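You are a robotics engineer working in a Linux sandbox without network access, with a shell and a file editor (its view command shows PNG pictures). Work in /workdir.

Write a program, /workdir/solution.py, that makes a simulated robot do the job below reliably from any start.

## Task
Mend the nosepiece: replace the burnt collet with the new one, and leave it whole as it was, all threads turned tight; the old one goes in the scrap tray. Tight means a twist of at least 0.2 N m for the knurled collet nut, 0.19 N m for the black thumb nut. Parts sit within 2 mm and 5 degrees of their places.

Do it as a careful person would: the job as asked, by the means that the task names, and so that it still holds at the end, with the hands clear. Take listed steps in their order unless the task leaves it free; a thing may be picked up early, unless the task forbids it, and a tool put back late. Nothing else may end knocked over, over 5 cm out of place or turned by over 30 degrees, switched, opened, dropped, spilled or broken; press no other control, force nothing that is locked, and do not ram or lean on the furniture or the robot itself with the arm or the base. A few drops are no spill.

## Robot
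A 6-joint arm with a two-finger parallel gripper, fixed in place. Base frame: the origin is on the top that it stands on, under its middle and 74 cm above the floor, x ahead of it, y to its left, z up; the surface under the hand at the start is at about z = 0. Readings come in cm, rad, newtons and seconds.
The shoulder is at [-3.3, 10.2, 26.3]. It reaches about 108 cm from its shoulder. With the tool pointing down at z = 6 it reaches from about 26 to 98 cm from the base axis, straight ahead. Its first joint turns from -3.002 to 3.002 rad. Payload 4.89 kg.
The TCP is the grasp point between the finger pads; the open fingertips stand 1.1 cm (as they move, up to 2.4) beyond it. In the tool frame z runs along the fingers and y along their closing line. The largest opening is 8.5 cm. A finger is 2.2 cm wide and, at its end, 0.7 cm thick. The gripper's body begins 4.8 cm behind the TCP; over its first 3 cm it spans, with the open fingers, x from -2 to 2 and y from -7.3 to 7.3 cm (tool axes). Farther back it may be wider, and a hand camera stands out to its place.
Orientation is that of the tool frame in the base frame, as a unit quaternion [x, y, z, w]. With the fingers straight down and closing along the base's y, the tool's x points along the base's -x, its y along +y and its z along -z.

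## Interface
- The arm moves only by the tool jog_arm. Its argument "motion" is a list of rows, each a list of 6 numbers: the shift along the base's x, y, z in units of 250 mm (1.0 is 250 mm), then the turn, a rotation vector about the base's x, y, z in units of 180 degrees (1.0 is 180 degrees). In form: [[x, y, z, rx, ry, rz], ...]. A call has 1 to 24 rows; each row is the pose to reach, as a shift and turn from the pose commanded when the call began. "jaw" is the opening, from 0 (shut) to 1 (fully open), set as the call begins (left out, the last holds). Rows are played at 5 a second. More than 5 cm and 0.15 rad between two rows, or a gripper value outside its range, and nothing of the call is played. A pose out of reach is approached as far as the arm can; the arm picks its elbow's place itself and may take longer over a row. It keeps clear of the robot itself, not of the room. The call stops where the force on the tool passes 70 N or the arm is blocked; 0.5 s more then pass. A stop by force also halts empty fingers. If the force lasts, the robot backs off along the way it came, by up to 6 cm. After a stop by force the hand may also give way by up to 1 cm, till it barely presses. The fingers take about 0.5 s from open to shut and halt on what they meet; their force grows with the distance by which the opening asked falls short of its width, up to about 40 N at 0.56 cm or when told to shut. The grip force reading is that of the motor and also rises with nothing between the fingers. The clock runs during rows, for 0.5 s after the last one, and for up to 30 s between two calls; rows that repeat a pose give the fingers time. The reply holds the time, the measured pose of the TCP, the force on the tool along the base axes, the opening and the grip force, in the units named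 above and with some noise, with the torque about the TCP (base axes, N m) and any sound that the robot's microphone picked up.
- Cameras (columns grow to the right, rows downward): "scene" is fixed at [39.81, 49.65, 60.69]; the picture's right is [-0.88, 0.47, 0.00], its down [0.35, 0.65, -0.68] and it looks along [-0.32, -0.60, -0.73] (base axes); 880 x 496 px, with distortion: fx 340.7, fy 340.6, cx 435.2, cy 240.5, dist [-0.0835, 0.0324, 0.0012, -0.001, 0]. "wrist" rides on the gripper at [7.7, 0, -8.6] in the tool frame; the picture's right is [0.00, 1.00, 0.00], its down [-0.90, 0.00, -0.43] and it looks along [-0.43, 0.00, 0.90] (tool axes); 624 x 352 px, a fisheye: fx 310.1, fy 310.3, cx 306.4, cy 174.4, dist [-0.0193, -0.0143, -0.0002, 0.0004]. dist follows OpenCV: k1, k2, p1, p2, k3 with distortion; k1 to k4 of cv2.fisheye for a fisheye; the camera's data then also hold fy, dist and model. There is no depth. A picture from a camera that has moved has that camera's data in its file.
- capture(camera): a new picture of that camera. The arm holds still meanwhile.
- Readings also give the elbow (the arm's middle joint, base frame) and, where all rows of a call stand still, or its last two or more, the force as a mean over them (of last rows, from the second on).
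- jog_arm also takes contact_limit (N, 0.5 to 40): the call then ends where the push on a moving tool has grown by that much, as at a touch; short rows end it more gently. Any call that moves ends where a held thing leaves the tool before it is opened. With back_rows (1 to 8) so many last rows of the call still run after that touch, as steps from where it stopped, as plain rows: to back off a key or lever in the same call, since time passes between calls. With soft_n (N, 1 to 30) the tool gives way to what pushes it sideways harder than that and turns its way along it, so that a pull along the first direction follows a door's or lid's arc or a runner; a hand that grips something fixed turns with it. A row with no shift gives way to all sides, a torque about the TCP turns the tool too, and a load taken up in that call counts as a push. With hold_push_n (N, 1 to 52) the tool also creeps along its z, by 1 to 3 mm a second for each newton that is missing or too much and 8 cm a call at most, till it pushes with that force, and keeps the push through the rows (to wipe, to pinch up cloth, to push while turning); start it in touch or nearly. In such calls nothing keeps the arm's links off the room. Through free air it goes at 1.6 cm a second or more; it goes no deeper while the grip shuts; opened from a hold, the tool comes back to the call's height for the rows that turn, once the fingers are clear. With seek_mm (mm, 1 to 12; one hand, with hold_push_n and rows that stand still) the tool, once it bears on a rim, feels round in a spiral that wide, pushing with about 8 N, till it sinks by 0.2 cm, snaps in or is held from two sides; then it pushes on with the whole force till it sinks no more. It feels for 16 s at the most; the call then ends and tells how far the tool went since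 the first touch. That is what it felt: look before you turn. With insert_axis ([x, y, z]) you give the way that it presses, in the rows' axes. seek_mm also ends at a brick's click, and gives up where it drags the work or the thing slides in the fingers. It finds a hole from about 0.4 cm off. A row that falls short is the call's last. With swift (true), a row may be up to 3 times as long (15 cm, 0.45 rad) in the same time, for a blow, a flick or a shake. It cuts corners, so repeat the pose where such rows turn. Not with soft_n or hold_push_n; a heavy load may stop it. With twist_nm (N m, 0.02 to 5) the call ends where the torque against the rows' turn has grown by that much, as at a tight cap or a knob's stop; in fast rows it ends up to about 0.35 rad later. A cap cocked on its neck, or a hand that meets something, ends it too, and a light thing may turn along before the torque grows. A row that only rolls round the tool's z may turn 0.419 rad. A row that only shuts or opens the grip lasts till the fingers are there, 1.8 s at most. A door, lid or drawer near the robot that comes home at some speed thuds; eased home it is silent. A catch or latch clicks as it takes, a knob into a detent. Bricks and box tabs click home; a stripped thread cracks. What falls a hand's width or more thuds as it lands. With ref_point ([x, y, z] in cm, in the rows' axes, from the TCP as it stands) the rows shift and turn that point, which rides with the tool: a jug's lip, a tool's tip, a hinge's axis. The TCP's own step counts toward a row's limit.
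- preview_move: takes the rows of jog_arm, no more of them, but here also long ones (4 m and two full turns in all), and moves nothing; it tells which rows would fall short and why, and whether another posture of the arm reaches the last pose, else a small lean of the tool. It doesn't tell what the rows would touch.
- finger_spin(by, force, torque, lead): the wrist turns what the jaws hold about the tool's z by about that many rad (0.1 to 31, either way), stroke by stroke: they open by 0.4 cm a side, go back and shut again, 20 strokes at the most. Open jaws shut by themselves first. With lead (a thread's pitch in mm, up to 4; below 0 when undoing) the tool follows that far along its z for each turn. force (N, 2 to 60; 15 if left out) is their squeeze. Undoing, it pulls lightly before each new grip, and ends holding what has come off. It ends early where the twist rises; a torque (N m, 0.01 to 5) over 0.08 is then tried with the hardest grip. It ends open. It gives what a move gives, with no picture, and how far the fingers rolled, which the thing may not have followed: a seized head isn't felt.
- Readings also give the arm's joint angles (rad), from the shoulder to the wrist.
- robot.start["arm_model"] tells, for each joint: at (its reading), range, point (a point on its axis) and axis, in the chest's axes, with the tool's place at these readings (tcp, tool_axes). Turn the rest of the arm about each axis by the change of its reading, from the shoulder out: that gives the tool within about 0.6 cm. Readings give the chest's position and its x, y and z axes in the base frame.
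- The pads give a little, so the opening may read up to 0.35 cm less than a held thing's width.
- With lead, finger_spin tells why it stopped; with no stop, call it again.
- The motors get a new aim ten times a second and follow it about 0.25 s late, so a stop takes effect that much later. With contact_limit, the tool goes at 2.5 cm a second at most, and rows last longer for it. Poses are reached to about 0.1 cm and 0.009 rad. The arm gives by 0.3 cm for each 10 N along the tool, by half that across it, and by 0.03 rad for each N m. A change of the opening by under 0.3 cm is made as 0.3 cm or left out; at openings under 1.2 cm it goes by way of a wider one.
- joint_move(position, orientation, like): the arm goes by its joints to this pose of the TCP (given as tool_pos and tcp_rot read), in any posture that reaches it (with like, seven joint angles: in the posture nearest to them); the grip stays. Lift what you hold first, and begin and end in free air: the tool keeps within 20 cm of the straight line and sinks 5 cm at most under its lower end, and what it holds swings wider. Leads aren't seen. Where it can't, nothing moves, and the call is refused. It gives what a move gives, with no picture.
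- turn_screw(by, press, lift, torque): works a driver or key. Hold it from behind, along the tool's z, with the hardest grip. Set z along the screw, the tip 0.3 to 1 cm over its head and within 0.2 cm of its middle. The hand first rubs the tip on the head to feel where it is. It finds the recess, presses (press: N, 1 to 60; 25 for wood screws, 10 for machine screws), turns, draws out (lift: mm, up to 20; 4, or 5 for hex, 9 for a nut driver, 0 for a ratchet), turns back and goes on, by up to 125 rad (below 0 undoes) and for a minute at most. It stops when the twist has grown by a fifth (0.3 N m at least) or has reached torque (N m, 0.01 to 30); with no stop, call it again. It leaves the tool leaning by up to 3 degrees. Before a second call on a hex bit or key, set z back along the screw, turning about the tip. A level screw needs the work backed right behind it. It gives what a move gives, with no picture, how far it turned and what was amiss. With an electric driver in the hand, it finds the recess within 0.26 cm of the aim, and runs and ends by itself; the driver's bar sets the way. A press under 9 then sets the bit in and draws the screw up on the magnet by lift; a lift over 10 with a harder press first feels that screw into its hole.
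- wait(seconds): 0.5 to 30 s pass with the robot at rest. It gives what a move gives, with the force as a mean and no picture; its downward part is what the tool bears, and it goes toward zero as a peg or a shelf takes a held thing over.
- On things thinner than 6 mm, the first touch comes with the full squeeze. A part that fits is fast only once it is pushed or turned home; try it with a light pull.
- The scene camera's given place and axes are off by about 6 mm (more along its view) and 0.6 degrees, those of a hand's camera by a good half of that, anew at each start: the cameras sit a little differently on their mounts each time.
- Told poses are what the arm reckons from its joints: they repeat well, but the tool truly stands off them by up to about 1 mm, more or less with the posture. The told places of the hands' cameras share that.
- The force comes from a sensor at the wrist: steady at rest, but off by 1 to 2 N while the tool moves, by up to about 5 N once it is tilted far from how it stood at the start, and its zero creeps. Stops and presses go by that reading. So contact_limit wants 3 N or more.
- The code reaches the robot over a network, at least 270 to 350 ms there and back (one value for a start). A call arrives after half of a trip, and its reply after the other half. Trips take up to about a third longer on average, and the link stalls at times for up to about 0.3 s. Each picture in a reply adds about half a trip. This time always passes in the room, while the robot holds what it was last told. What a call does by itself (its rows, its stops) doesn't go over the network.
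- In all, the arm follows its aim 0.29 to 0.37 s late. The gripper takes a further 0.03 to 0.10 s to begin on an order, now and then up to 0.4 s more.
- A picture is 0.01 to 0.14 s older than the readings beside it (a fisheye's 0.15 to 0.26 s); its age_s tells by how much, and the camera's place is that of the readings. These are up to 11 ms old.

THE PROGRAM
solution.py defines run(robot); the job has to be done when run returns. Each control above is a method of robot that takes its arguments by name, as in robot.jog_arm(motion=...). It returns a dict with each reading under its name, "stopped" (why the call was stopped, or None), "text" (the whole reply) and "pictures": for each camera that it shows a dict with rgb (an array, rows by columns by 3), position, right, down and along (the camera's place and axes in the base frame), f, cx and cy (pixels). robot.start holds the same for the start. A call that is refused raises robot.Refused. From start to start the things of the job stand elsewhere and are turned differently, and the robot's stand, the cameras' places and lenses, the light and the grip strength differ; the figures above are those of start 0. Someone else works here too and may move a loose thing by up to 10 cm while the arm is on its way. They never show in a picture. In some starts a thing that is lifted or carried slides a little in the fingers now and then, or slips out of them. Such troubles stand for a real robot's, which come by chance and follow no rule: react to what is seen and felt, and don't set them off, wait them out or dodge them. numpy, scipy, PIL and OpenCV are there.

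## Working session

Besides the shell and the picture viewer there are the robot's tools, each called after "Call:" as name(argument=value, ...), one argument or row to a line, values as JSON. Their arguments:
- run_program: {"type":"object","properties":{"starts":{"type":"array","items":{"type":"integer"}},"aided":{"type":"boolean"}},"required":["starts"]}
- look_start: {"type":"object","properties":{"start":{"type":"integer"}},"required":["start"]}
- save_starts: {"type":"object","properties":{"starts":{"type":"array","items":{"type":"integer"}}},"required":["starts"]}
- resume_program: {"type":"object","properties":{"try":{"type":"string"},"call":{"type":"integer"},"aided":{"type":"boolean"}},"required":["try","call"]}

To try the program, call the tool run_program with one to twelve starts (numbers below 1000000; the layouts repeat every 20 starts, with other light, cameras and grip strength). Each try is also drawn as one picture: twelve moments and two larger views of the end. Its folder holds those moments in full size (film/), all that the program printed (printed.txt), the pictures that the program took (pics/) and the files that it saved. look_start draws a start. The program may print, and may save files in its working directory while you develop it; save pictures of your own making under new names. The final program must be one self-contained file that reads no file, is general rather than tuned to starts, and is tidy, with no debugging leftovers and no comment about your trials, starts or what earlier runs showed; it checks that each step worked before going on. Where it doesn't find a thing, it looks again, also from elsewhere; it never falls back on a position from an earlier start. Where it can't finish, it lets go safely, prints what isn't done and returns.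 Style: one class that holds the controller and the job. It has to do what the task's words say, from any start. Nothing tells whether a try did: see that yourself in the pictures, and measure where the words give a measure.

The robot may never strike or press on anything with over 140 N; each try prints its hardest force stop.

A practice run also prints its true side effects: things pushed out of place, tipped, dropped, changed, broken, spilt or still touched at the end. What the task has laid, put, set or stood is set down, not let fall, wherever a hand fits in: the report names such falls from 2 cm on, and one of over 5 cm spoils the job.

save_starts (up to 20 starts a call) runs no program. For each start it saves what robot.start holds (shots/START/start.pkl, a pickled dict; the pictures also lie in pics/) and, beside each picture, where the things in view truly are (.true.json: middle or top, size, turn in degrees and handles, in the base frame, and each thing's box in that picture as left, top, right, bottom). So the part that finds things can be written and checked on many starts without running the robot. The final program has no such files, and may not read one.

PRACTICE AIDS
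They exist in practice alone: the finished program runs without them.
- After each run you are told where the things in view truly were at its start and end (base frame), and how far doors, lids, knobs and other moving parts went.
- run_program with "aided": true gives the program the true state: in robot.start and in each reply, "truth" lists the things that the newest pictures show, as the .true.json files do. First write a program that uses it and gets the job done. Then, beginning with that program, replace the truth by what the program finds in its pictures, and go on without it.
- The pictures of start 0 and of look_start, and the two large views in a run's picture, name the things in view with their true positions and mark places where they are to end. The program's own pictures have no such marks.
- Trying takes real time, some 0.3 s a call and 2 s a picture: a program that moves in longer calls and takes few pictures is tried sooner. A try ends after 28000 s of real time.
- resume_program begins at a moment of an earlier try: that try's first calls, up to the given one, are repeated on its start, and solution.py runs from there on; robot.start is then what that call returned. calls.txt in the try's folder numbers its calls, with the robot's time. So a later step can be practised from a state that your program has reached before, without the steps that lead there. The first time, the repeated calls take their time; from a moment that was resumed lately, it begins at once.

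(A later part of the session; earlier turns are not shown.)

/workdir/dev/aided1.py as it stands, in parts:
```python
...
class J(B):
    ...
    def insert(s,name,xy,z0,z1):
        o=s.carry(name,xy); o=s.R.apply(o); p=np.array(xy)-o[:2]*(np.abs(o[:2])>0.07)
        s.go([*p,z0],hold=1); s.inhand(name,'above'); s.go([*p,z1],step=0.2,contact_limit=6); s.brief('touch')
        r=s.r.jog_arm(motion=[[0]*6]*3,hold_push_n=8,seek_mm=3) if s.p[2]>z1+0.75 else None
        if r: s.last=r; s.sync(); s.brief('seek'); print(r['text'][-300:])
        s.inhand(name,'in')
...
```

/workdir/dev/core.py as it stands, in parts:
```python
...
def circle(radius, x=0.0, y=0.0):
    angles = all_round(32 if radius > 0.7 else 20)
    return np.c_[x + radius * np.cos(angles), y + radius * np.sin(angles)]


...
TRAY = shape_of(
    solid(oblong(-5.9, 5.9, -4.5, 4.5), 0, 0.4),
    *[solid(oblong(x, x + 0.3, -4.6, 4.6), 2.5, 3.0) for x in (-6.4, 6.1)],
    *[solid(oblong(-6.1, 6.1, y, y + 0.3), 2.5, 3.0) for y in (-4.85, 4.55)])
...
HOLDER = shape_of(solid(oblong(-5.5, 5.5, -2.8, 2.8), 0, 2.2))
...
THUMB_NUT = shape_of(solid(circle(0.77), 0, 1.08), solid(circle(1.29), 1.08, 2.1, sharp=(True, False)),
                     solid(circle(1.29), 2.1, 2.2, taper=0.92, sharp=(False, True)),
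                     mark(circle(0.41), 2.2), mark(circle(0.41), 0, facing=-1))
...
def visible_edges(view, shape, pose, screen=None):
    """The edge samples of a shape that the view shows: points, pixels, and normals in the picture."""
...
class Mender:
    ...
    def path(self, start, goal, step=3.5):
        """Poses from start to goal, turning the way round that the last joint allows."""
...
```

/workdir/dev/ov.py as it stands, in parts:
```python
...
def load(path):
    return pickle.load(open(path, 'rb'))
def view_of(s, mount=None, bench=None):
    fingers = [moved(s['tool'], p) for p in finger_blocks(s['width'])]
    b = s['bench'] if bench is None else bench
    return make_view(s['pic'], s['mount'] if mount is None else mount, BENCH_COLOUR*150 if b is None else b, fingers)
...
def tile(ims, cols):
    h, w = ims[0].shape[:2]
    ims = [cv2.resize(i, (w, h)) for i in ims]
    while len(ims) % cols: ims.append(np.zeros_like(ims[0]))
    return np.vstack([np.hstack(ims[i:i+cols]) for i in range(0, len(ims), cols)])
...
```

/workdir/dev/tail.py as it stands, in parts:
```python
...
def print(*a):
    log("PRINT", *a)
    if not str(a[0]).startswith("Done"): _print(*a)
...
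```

View /workdir/runs/019_start9/film.png

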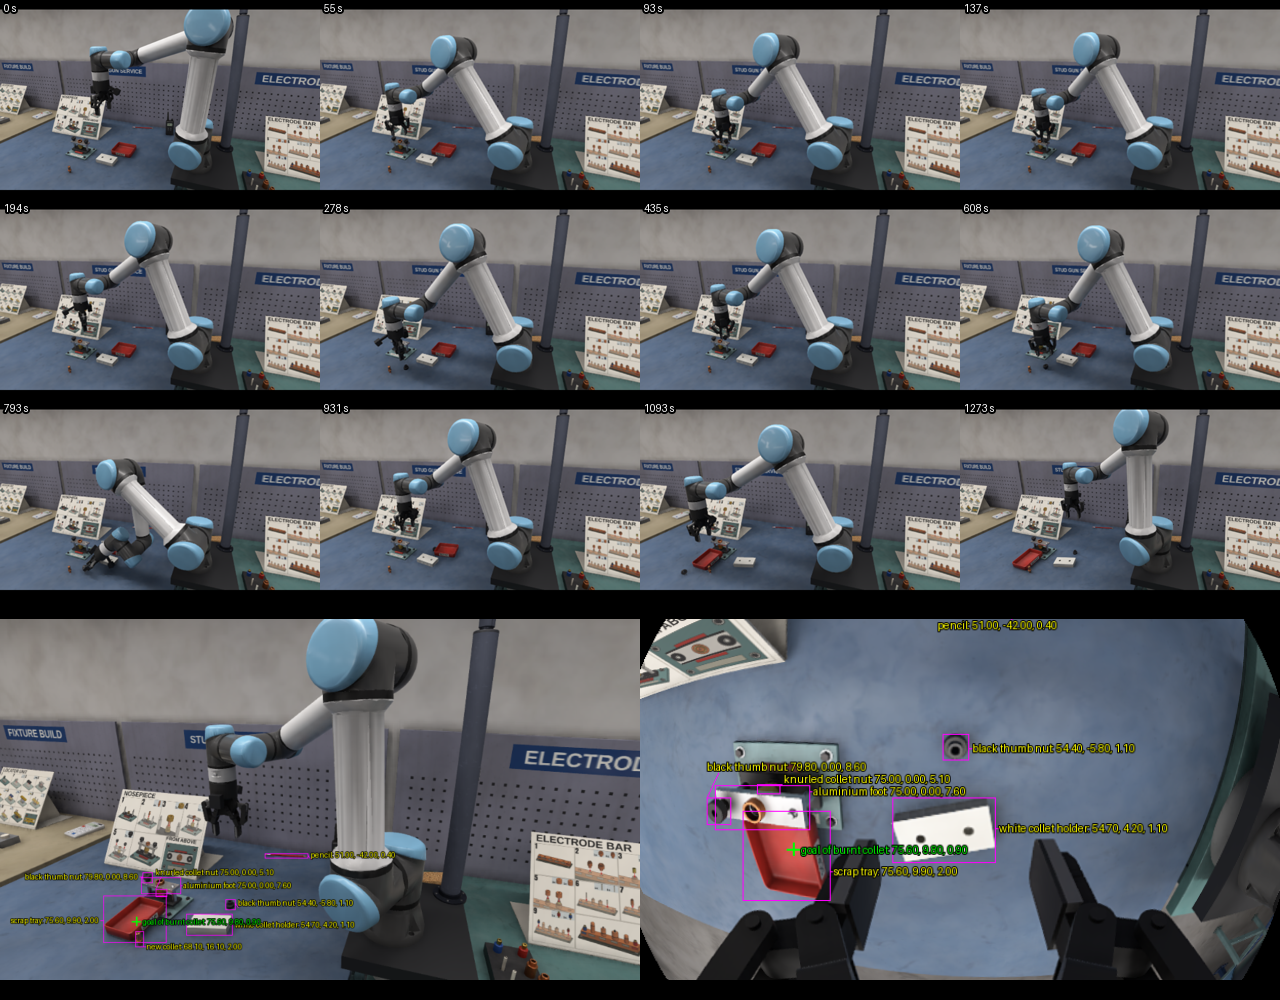

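```bash
cd /workdir && grep "sight scrap\|sight collet holder" runs/019_start9/log.txt | cut -c1-170; cat > /tmp/v7.py <<'E'
import sys; sys.path.insert(0,'/workdir/dev')
from ov import *
ims=[]
for n in (79,94,105,107,108,109):
    s=load('runs/019_start9/s%03d.pkl'%n); v=view_of(s)
    P=s['poses']; th=[(TRAY,P['scrap tray']),(HOLDER,P['collet holder'])]+([(THUMB_NUT,P['right thumb nut'])] if P['right thumb nut'] is not None else [])
    im=s['pic']['rgb'][...,::-1].copy(); im=cv2.resize(im,None,fx=1.4,fy=1.4)
    for sh,p in th:
        if p is None: continue
        for q in visible_edges(v,sh,p)[1]: cv2.circle(im,tuple((q*1.4).astype(int).tolist()),1,(0,255,0),-1)
    ims.append(im); print(n,s['who'],[(t['name'],t.get('centre'),t.get('yaw')) for t in s['truth'] if 'tray' in t['name'] or 'holder' in t['name']])
cv2.imwrite('viz/g.png',tile(ims,2))
E
python3 /tmp/v7.py
```

```text
t   23 s005   sight scrap tray 0.63 at [24.85  9.28  1.51] tilt 0 err [ 0.16 -0.09  1.1 ] true tilt None n12 4.2s
t   23 s005   sight collet holder 0.61 at [20.02 -1.96  1.11] tilt 0 err [-0.03 -0.14  0.  ] true tilt 0 n10 1.7s
t   23 s005   sight collet holder 0.26 at [17.3   0.7   1.11] tilt 0 err [ 2.7 -2.8  0. ] true tilt 0 n1 0.3s
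79 ['circle_round', 'inspect', 'locate'] [('white collet holder', [54.4, 2.1, 1.1], 176.0), ('scrap tray', [50.0, -9.3, 1.5], -178.0)]
94 ['circle_round', 'inspect', '<genexpr>'] [('white collet holder', [54.4, 2.1, 1.1], 176.0), ('scrap tray', [48.3, -9.6, 1.5], -171.0)]
105 ['circle_round', 'inspect', '<genexpr>'] [('white collet holder', [54.4, 2.1, 1.1], 176.0), ('scrap tray', [48.3, -9.6, 1.5], -171.0)]
107 ['look', 'still_there', 'still_there'] [('scrap tray', [48.4, -9.6, 1.5], -171.0), ('white collet holder', [54.4, 2.1, 1.1], 176.0)]
108 ['look', 'looks_bare', 'park'] [('scrap tray', [61.6, 3.3, 8.7], -91.0), ('white collet holder', [56.2, 4.7, 1.1], -172.0)]
109 ['look', 'measure_slide', 'measure_slide'] [('scrap tray', [61.6, 3.3, 8.7], -91.0), ('white collet holder', [56.2, 4.7, 1.1], -172.0)]
```

View /workdir/viz/g.png

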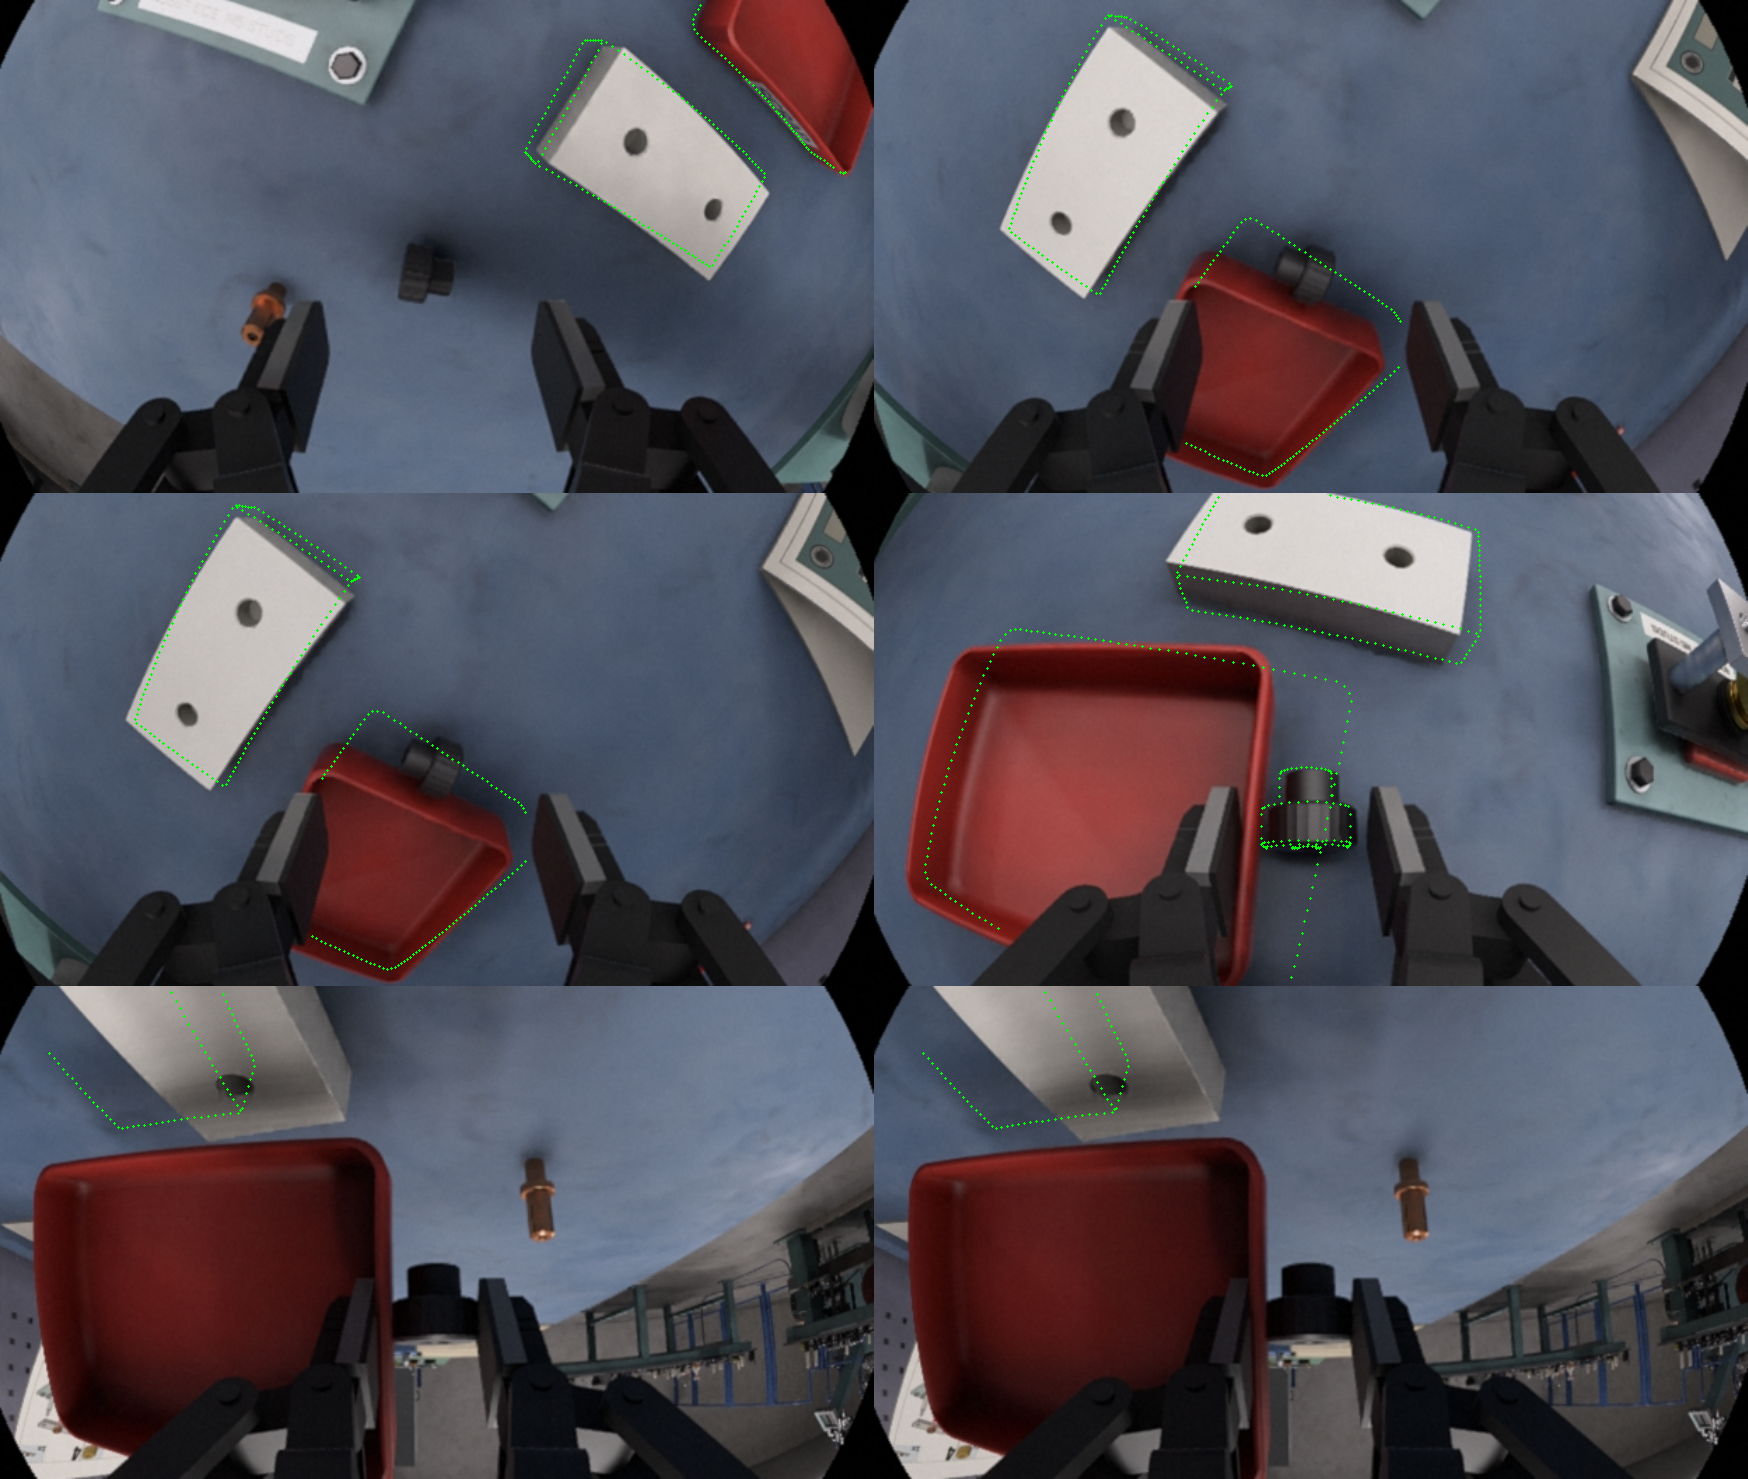

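```bash
cd /workdir && for s in 2; do echo "--- $s"; grep -v "settle left\|free?\|sight\|still.*True" runs/019_start$s/log.txt | cut -c1-190 | tail -32; done; for s in 5; do echo "--- $s"; grep -v "settle left\|free?\|sight\|still.*True" runs/019_start$s/log.txt | cut -c1-190 | tail -56 | head -24; done
```

```text
--- 2
t  497 s025   plan collet nut w 3.0 z 3.36 slant 45 pitch 101 [ 0.26 -0.    1.82] q6 -0.70 intr 0.00 0.5s
t  530 s029   slide collet nut 0.00 at [  7.95 -11.95   8.44] tilt 90 err [-0.04  0.1   0.08] true tilt 90
t  537 s029   felt 4 z 3.39 base 1.51 [0.1, -0.1, 0.0]
t  538 s029   release collet nut at [  8.01 -11.95   1.47] tilt 90
t  556 s032   identify collet nut 0.61 at [  8.01 -11.97   1.49] tilt 90 err [0.01 0.07 0.02] true tilt 90 n37 1.2s
t  556 s032   plan collet nut w 3.0 z 2.93 slant 45 pitch 45 [0.61 0.   2.61] q6 0.86 intr 0.00 0.3s
PRINT Trying again: the collet nut slipped out of the fingers.
t  622 s040   identify collet nut 0.70 at [  8.93 -18.92   0.9 ] tilt 0 err [0.02 0.11 0.04] true tilt 0 n37 1.0s
t  622 s040   plan collet nut w 3.0 z 2.90 slant 0 pitch 0 [-0.    0.    2.86] q6 0.09 intr 0.00 1.2s
t  658 s042   DROP collet nut [ 0.23 -4.39 13.01]
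t  659 s042 == take_upright collet nut calls 276
t  692 s048   identify collet nut 0.63 at [  0.08 -12.27   0.89] tilt 180 err [0.08 0.08 0.03] true tilt 180 n37 1.6s
t  692 s048   plan collet nut w 3.0 z 2.68 slant 45 pitch 135 [0.32 0.   1.52] q6 -0.82 intr 0.00 2.4s
t  726 s052   slide collet nut 0.00 at [-11.07 -12.02   8.45] tilt 90 err [0.04 0.06 0.11] true tilt 90
t  732 s052   felt 4 z 2.90 base 1.59 [-0.6, 1.8, 1.7]
t  734 s052   release collet nut at [-10.98 -12.03   1.53] tilt 90
t  755 s055   identify collet nut 0.58 at [-11.09 -12.24   1.48] tilt 90 err [0.01 0.03 0.04] true tilt 90 n37 2.3s
t  755 s055   plan collet nut w 3.0 z 2.94 slant 45 pitch 45 [0.62 0.   2.6 ] q6 0.04 intr 0.00 0.5s
PRINT Trying again: the collet nut slipped out of the fingers.
t  785 s057   STOP stopped in row 1: the held thing left the tool; the commanded pose is now the measured one [ 70.11 -17.89   6.71]
PRINT Trying again: the arm was stopped: stopped in row 1: the held thing left the tool; the commanded pose is now the measured one.
t  821 s063   identify collet nut 0.59 at [-12.44 -11.74   1.44] tilt 89 err [ 0.06  0.02 -0.  ] true tilt 90 n37 1.3s
t  821 s063   plan collet nut w 3.0 z 2.90 slant 45 pitch 44 [0.61 0.   2.61] q6 -0.70 intr 0.00 1.2s
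t  855 s067   slide collet nut 0.00 at [ 10.07 -12.06   8.16] tilt 0 err [-0.02  0.08  0.1 ] true tilt 1
t  862 s067   felt 4 z 2.49 base 0.25 [-0.4, 1.5, 2.9]
t  863 s067   release collet nut at [ 10.08 -12.01   1.12] tilt 0
t  884 s070   identify collet nut 0.71 at [ 10.11 -12.     0.93] tilt 0 err [0.01 0.03 0.06] true tilt 0 n37 2.3s
t  884 s070   plan collet nut w 3.0 z 2.92 slant 0 pitch 0 [-0.   -0.    2.86] q6 -0.09 intr 0.00 1.5s
t  922 s072   DROP collet nut [-0.32 -6.16 12.95]
t  924 s072 == take_upright collet nut calls 378
t  958 s078   identify collet nut 0.57 at [ 31.79 -19.51   1.58] tilt 89 err [-0.01  0.09  0.09] true tilt 90 n37 2.0s
PRINT Stopped the collet nut lies where it can't be gripped
--- 5
t  676 s071   slide left thumb nut 0.00 at [-13.98  -1.06   8.05] tilt 0 err [ 0.05  0.09 -0.07] true tilt 2
t  683 s071   felt 4 z 2.64 base -0.09 [0.1, 0.2, 1.8]
t  684 s071   release left thumb nut at [-13.99  -1.03   1.03] tilt 0
t  703 s074   identify left thumb nut 0.70 at [-13.97  -0.86   1.16] tilt 0 err [-0.06 -0.01  0.05] true tilt 0 n37 1.5s
t  703 s074   plan left thumb nut w 2.6 z 3.22 slant 0 pitch 0 [0.   0.   3.18] q6 0.05 intr 0.00 1.2s
t  734 s076   DROP left thumb nut [-6.45  0.15 13.9 ]
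t  736 s076 == take_upright left thumb nut calls 286
t  770 s082   identify left thumb nut 0.57 at [-14.59  21.33   1.22] tilt 68 err [-0.12 -0.11  0.01] true tilt 65 n37 1.1s
t  770 s082   plan left thumb nut w 2.2 z 2.82 slant 49 pitch 90 [-0.15  1.1   2.29] q6 -2.34 intr 1.62 3.0s
t  786 s083   still left thumb nut False at [-14.59  21.33   1.22] tilt 68 err [-0.12 -0.11  0.01] true tilt 65
PRINT Trying again: the left thumb nut has moved.
t  800 s086   identify left thumb nut 0.50 at [-14.61  21.32   1.19] tilt 70 err [-0.11 -0.1  -0.01] true tilt 65 n37 1.1s
t  800 s086   plan left thumb nut w 2.2 z 2.90 slant 48 pitch 90 [-0.3   1.1   2.29] q6 -2.33 intr 0.81 2.3s
t  819 s087   still left thumb nut False at [-14.61  21.32   1.19] tilt 70 err [-0.11 -0.1  -0.01] true tilt 65
PRINT Trying again: the left thumb nut has moved.
t  833 s090   identify left thumb nut 0.50 at [-14.59  21.34   1.16] tilt 69 err [-0.12 -0.12 -0.04] true tilt 65 n37 1.3s
t  833 s090   plan left thumb nut w 2.2 z 2.86 slant 49 pitch 90 [ 0.3  -1.1   2.29] q6 0.79 intr 1.19 2.4s
t  847 s091   still left thumb nut False at [-14.59  21.34   1.16] tilt 69 err [-0.12 -0.12 -0.04] true tilt 65
PRINT Trying again: the left thumb nut has moved.
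t  863 s094   identify left thumb nut 0.55 at [-14.57  21.32   1.31] tilt 69 err [-0.15 -0.09  0.1 ] true tilt 65 n37 1.1s
t  863 s094   plan left thumb nut w 2.2 z 2.91 slant 49 pitch 90 [-0.15  1.1   2.29] q6 -2.33 intr 0.88 5.4s
t  879 s095   still left thumb nut False at [-14.57  21.32   1.31] tilt 69 err [-0.15 -0.09  0.1 ] true tilt 65
PRINT Trying again: the left thumb nut has moved.
t  893 s098   identify left thumb nut 0.54 at [-14.61  21.36   1.15] tilt 69 err [-0.1  -0.13 -0.05] true tilt 65 n37 2.0s
```

```bash
cd /workdir && for f in runs/019_*/log.txt; do awk '/DROP/{d=$0; w=1} w&&/identify/&&($0 ~ / 0\.[4-9][0-9] at/){sub(/.*DROP/,"",d); s=$0; sub(/.*nut 0/,"0",s); sub(/err.*/,"",s); print substr(FILENAME,10,8), d, "->", s; w=0}' $f | cut -c1-130; done; grep -B3 -h "slipped out" runs/019_start{16,19,5}/log.txt | grep -v settle | cut -c1-170; grep -h -A1 "has moved" runs/019_start0/log.txt | cut -c1-150;  grep -h "still.*False" runs/019_start0/log.txt | cut -c1-150
```

```text
start0/l  right thumb nut [ 7.82 -0.37 13.5 ] -> 0.68 at [ 17.47 -22.12   1.18] tilt 180 
start0/l  right thumb nut [ 9.22  0.03 13.52] -> 0.50 at [17.7   6.63  1.35] tilt 90 
start0/l  right thumb nut [ 7.64 -0.03 13.49] -> 0.48 at [ 20.09 -23.85   1.38] tilt 91 
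start0/l  right thumb nut [ 5.56  0.15 13.5 ] -> 0.64 at [19.1   3.74  1.26] tilt 65 
start0/l  right thumb nut [ 9.39 -0.46 13.43] -> 0.52 at [13.36  6.1   1.36] tilt 90 
start0/l  right thumb nut [ 8.33 -0.07 13.31] -> 0.68 at [12.43  0.36  1.15] tilt 180 
start0/l  right thumb nut [ 7.26  0.33 13.46] -> 0.49 at [ 9.13 -2.71  1.34] tilt 90 
start0/l  right thumb nut [ 9.15  0.17 13.52] -> 0.60 at [9.11 0.2  1.12] tilt 0 
start1/l  collet nut [ 0.1  -0.84 12.55] -> 0.60 at [12.59 -1.77  1.49] tilt 90 
start1/l  collet nut [ 0.29 -4.24 12.6 ] -> 0.72 at [ 0.42 -9.21  0.89] tilt 0 
start1/l  collet nut [-0.37 -3.58 12.67] -> 0.60 at [-3.75 -3.59  2.35] tilt 90 
start13/  right thumb nut [ 5.76 -0.08 13.81] -> 0.70 at [10.45 -1.84  1.13] tilt 180 
start13/  right thumb nut [ 6.88  0.01 13.93] -> 0.71 at [19.85 -2.88  3.31] tilt 180 
start13/  right thumb nut [ 5.65  0.17 13.72] -> 0.59 at [8.94 0.15 1.14] tilt 180 
start13/  right thumb nut [ 8.38 -0.1  13.82] -> 0.69 at [12.91  0.11  1.13] tilt 180 
start13/  right thumb nut [ 6.89 -0.22 13.88] -> 0.71 at [13.33  0.1   1.14] tilt 0 
start13/  right thumb nut [ 7.7  -0.46 13.87] -> 0.68 at [9.89 4.59 1.16] tilt 180 
start13/  right thumb nut [ 8.73 -0.04 13.86] -> 0.65 at [10.56  7.79  1.16] tilt 180 
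start16/  left thumb nut [-8.41 -0.39 13.39] -> 0.69 at [-16.68   0.02   1.13] tilt 180 
start19/  right thumb nut [ 8.58  0.21 13.87] -> 0.61 at [10.85  1.66  1.33] tilt 91 
start19/  right thumb nut [ 7.2  -0.03 13.86] -> 0.59 at [14.46 10.01  1.22] tilt 65 
start19/  right thumb nut [ 7.69 -0.09 13.82] -> 0.69 at [12.81 -0.27  1.13] tilt 180 
start19/  right thumb nut [ 7.14  0.12 13.78] -> 0.57 at [29.62  2.65  1.17] tilt 66 
start19/  right thumb nut [ 8.22 -0.02 13.91] -> 0.50 at [-4.28 12.92  1.37] tilt 89 
start19/  right thumb nut [ 5.92  0.18 13.73] -> 0.41 at [-49.33  29.03   1.48] tilt 11 
start2/l  collet nut [-0.2  -0.96 12.98] -> 0.61 at [ -5.94 -16.06   1.45] tilt 146 
start2/l  collet nut [ 0.23 -4.39 13.01] -> 0.63 at [  0.08 -12.27   0.89] tilt 180 
start2/l  collet nut [-0.32 -6.16 12.95] -> 0.57 at [ 31.79 -19.51   1.58] tilt 89 
start5/l  left thumb nut [-6.12  0.14 13.96] -> 0.57 at [-9.98  2.56  1.22] tilt 66 
start5/l  left thumb nut [-6.5   0.07 13.87] -> 0.53 at [-25.48  -6.1    1.37] tilt 90 
start5/l  left thumb nut [-7.57  0.17 13.89] -> 0.77 at [-1.77 22.96  1.06] tilt 180 
start5/l  left thumb nut [-6.45  0.15 13.9 ] -> 0.57 at [-14.59  21.33   1.22] tilt 68 
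start9/l  right thumb nut [ 7.7   0.18 13.94] -> 0.69 at [12.13  0.25  1.11] tilt 180 
start9/l  right thumb nut [ 9.12  0.12 13.77] -> 0.65 at [9.12 0.19 1.15] tilt 0 
start9/l  right thumb nut [ 7.57 -0.5  14.07] -> 0.51 at [ 8.68 -0.38  1.21] tilt 66 
start9/l  right thumb nut [ 7.01  0.25 13.86] -> 0.67 at [12.68 -0.01  1.12] tilt 180 
start9/l  right thumb nut [ 6.28  0.09 13.84] -> 0.40 at [19.03  7.92  1.34] tilt 90 
start9/l  right thumb nut [ 5.98 -0.17 13.87] -> 0.71 at [20.59  5.91  1.08] tilt 180 
t  292 s024   still left thumb nut True at [-13.23 -10.07   1.31] tilt 90 err [ 0.07 -0.08  0.01] true tilt 90
t  303 s026   slide left thumb nut 0.00 at [-13.98  -0.03   8.15] tilt 0 err [ 0.03  0.07 -0.05] true tilt 1
PRINT Trying again: the left thumb nut slipped out of the fingers.
--
t  532 s053   plan left thumb nut w 2.6 z 3.17 slant 0 pitch 0 [-0.    0.    3.18] q6 -0.10 intr 0.00 1.4s
t  547 s054   still left thumb nut True at [-14.05   0.02   1.1 ] tilt 0 err [ 0.   -0.07 -0.  ] true tilt 0
t  555 s055   still left thumb nut True at [-14.05   0.02   1.1 ] tilt 0 err [ 0.   -0.07 -0.  ] true tilt 0
PRINT Stopped the left thumb nut slipped out of the fingers
--
t  808 s084   still right thumb nut True at [29.62  2.65  1.17] tilt 66 err [-0.05 -0.01  0.07] true tilt 65
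t  816 s085   still right thumb nut True at [29.62  2.65  1.17] tilt 66 err [-0.05 -0.01  0.07] true tilt 65
PRINT Trying again: the right thumb nut slipped out of the fingers.
--
t  403 s038   still left thumb nut True at [-25.48  -6.1    1.37] tilt 90 err [-0.06 -0.06  0.04] true tilt 90
t  412 s039   still left thumb nut True at [-25.48  -6.1    1.37] tilt 90 err [-0.06 -0.06  0.04] true tilt 90
PRINT Trying again: the left thumb nut slipped out of the fingers.
PRINT Trying again: the right thumb nut has moved.
t  573 s057   identify right thumb nut 0.46 at [ 20.1  -23.86   1.4 ] tilt 91 err [ 0.15  0.04 -0.01] true tilt 90 n37 1.2s
t  552 s054   still right thumb nut False at [ 20.09 -23.85   1.38] tilt 91 err [ 0.16  0.03 -0.02] true tilt 90
```

```bash
cd /workdir && cat > /tmp/v8.py <<'E'
import sys; sys.path.insert(0,'/workdir/dev')
from ov import *
import collections
W=collections.defaultdict(list)
for f in sorted(glob.glob('runs/01[6-9]_*/s*.pkl')):
    s=load(f)
    if s.get('held'): W[s['held'].split(' ',1)[-1] if 'left' in s['held'] or 'right' in s['held'] else s['held']].append(s['width'])
for k,v in W.items(): print(k,len(v),np.percentile(v,[0,2,10,50,90,98,100]).round(2))
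E
python3 /tmp/v8.py; cat > /tmp/v9.py <<'E'
import sys; sys.path.insert(0,'/workdir/dev')
from ov import *
ims=[]
for n in (80,81,82,83,87,91):
    s=load('runs/019_start5/s%03d.pkl'%n); v=view_of(s)
    P=s['poses']; th=[(THUMB_NUT,P['left thumb nut'])]
    im=s['pic']['rgb'][...,::-1].copy(); im=cv2.resize(im,None,fx=1.3,fy=1.3)
    for sh,p in th:
        if p is None: continue
        for q in visible_edges(v,sh,p)[1]: cv2.circle(im,tuple((q*1.3).astype(int).tolist()),1,(0,255,0),-1)
    ims.append(im)
cv2.imwrite('viz/g.png',tile(ims,2))
E
python3 /tmp/v9.py
```

```text
thumb nut 215 [2.51 2.51 2.52 2.56 2.6  2.79 3.12]
foot 44 [3.38 3.38 3.39 3.4  3.4  3.41 3.41]
collet nut 55 [2.88 2.88 2.89 2.96 3.   3.   3.  ]
burnt collet 21 [1.15 1.16 1.19 1.2  1.21 1.22 1.22]
new collet 57 [1.15 1.15 1.16 1.2  1.2  1.22 1.22]
```

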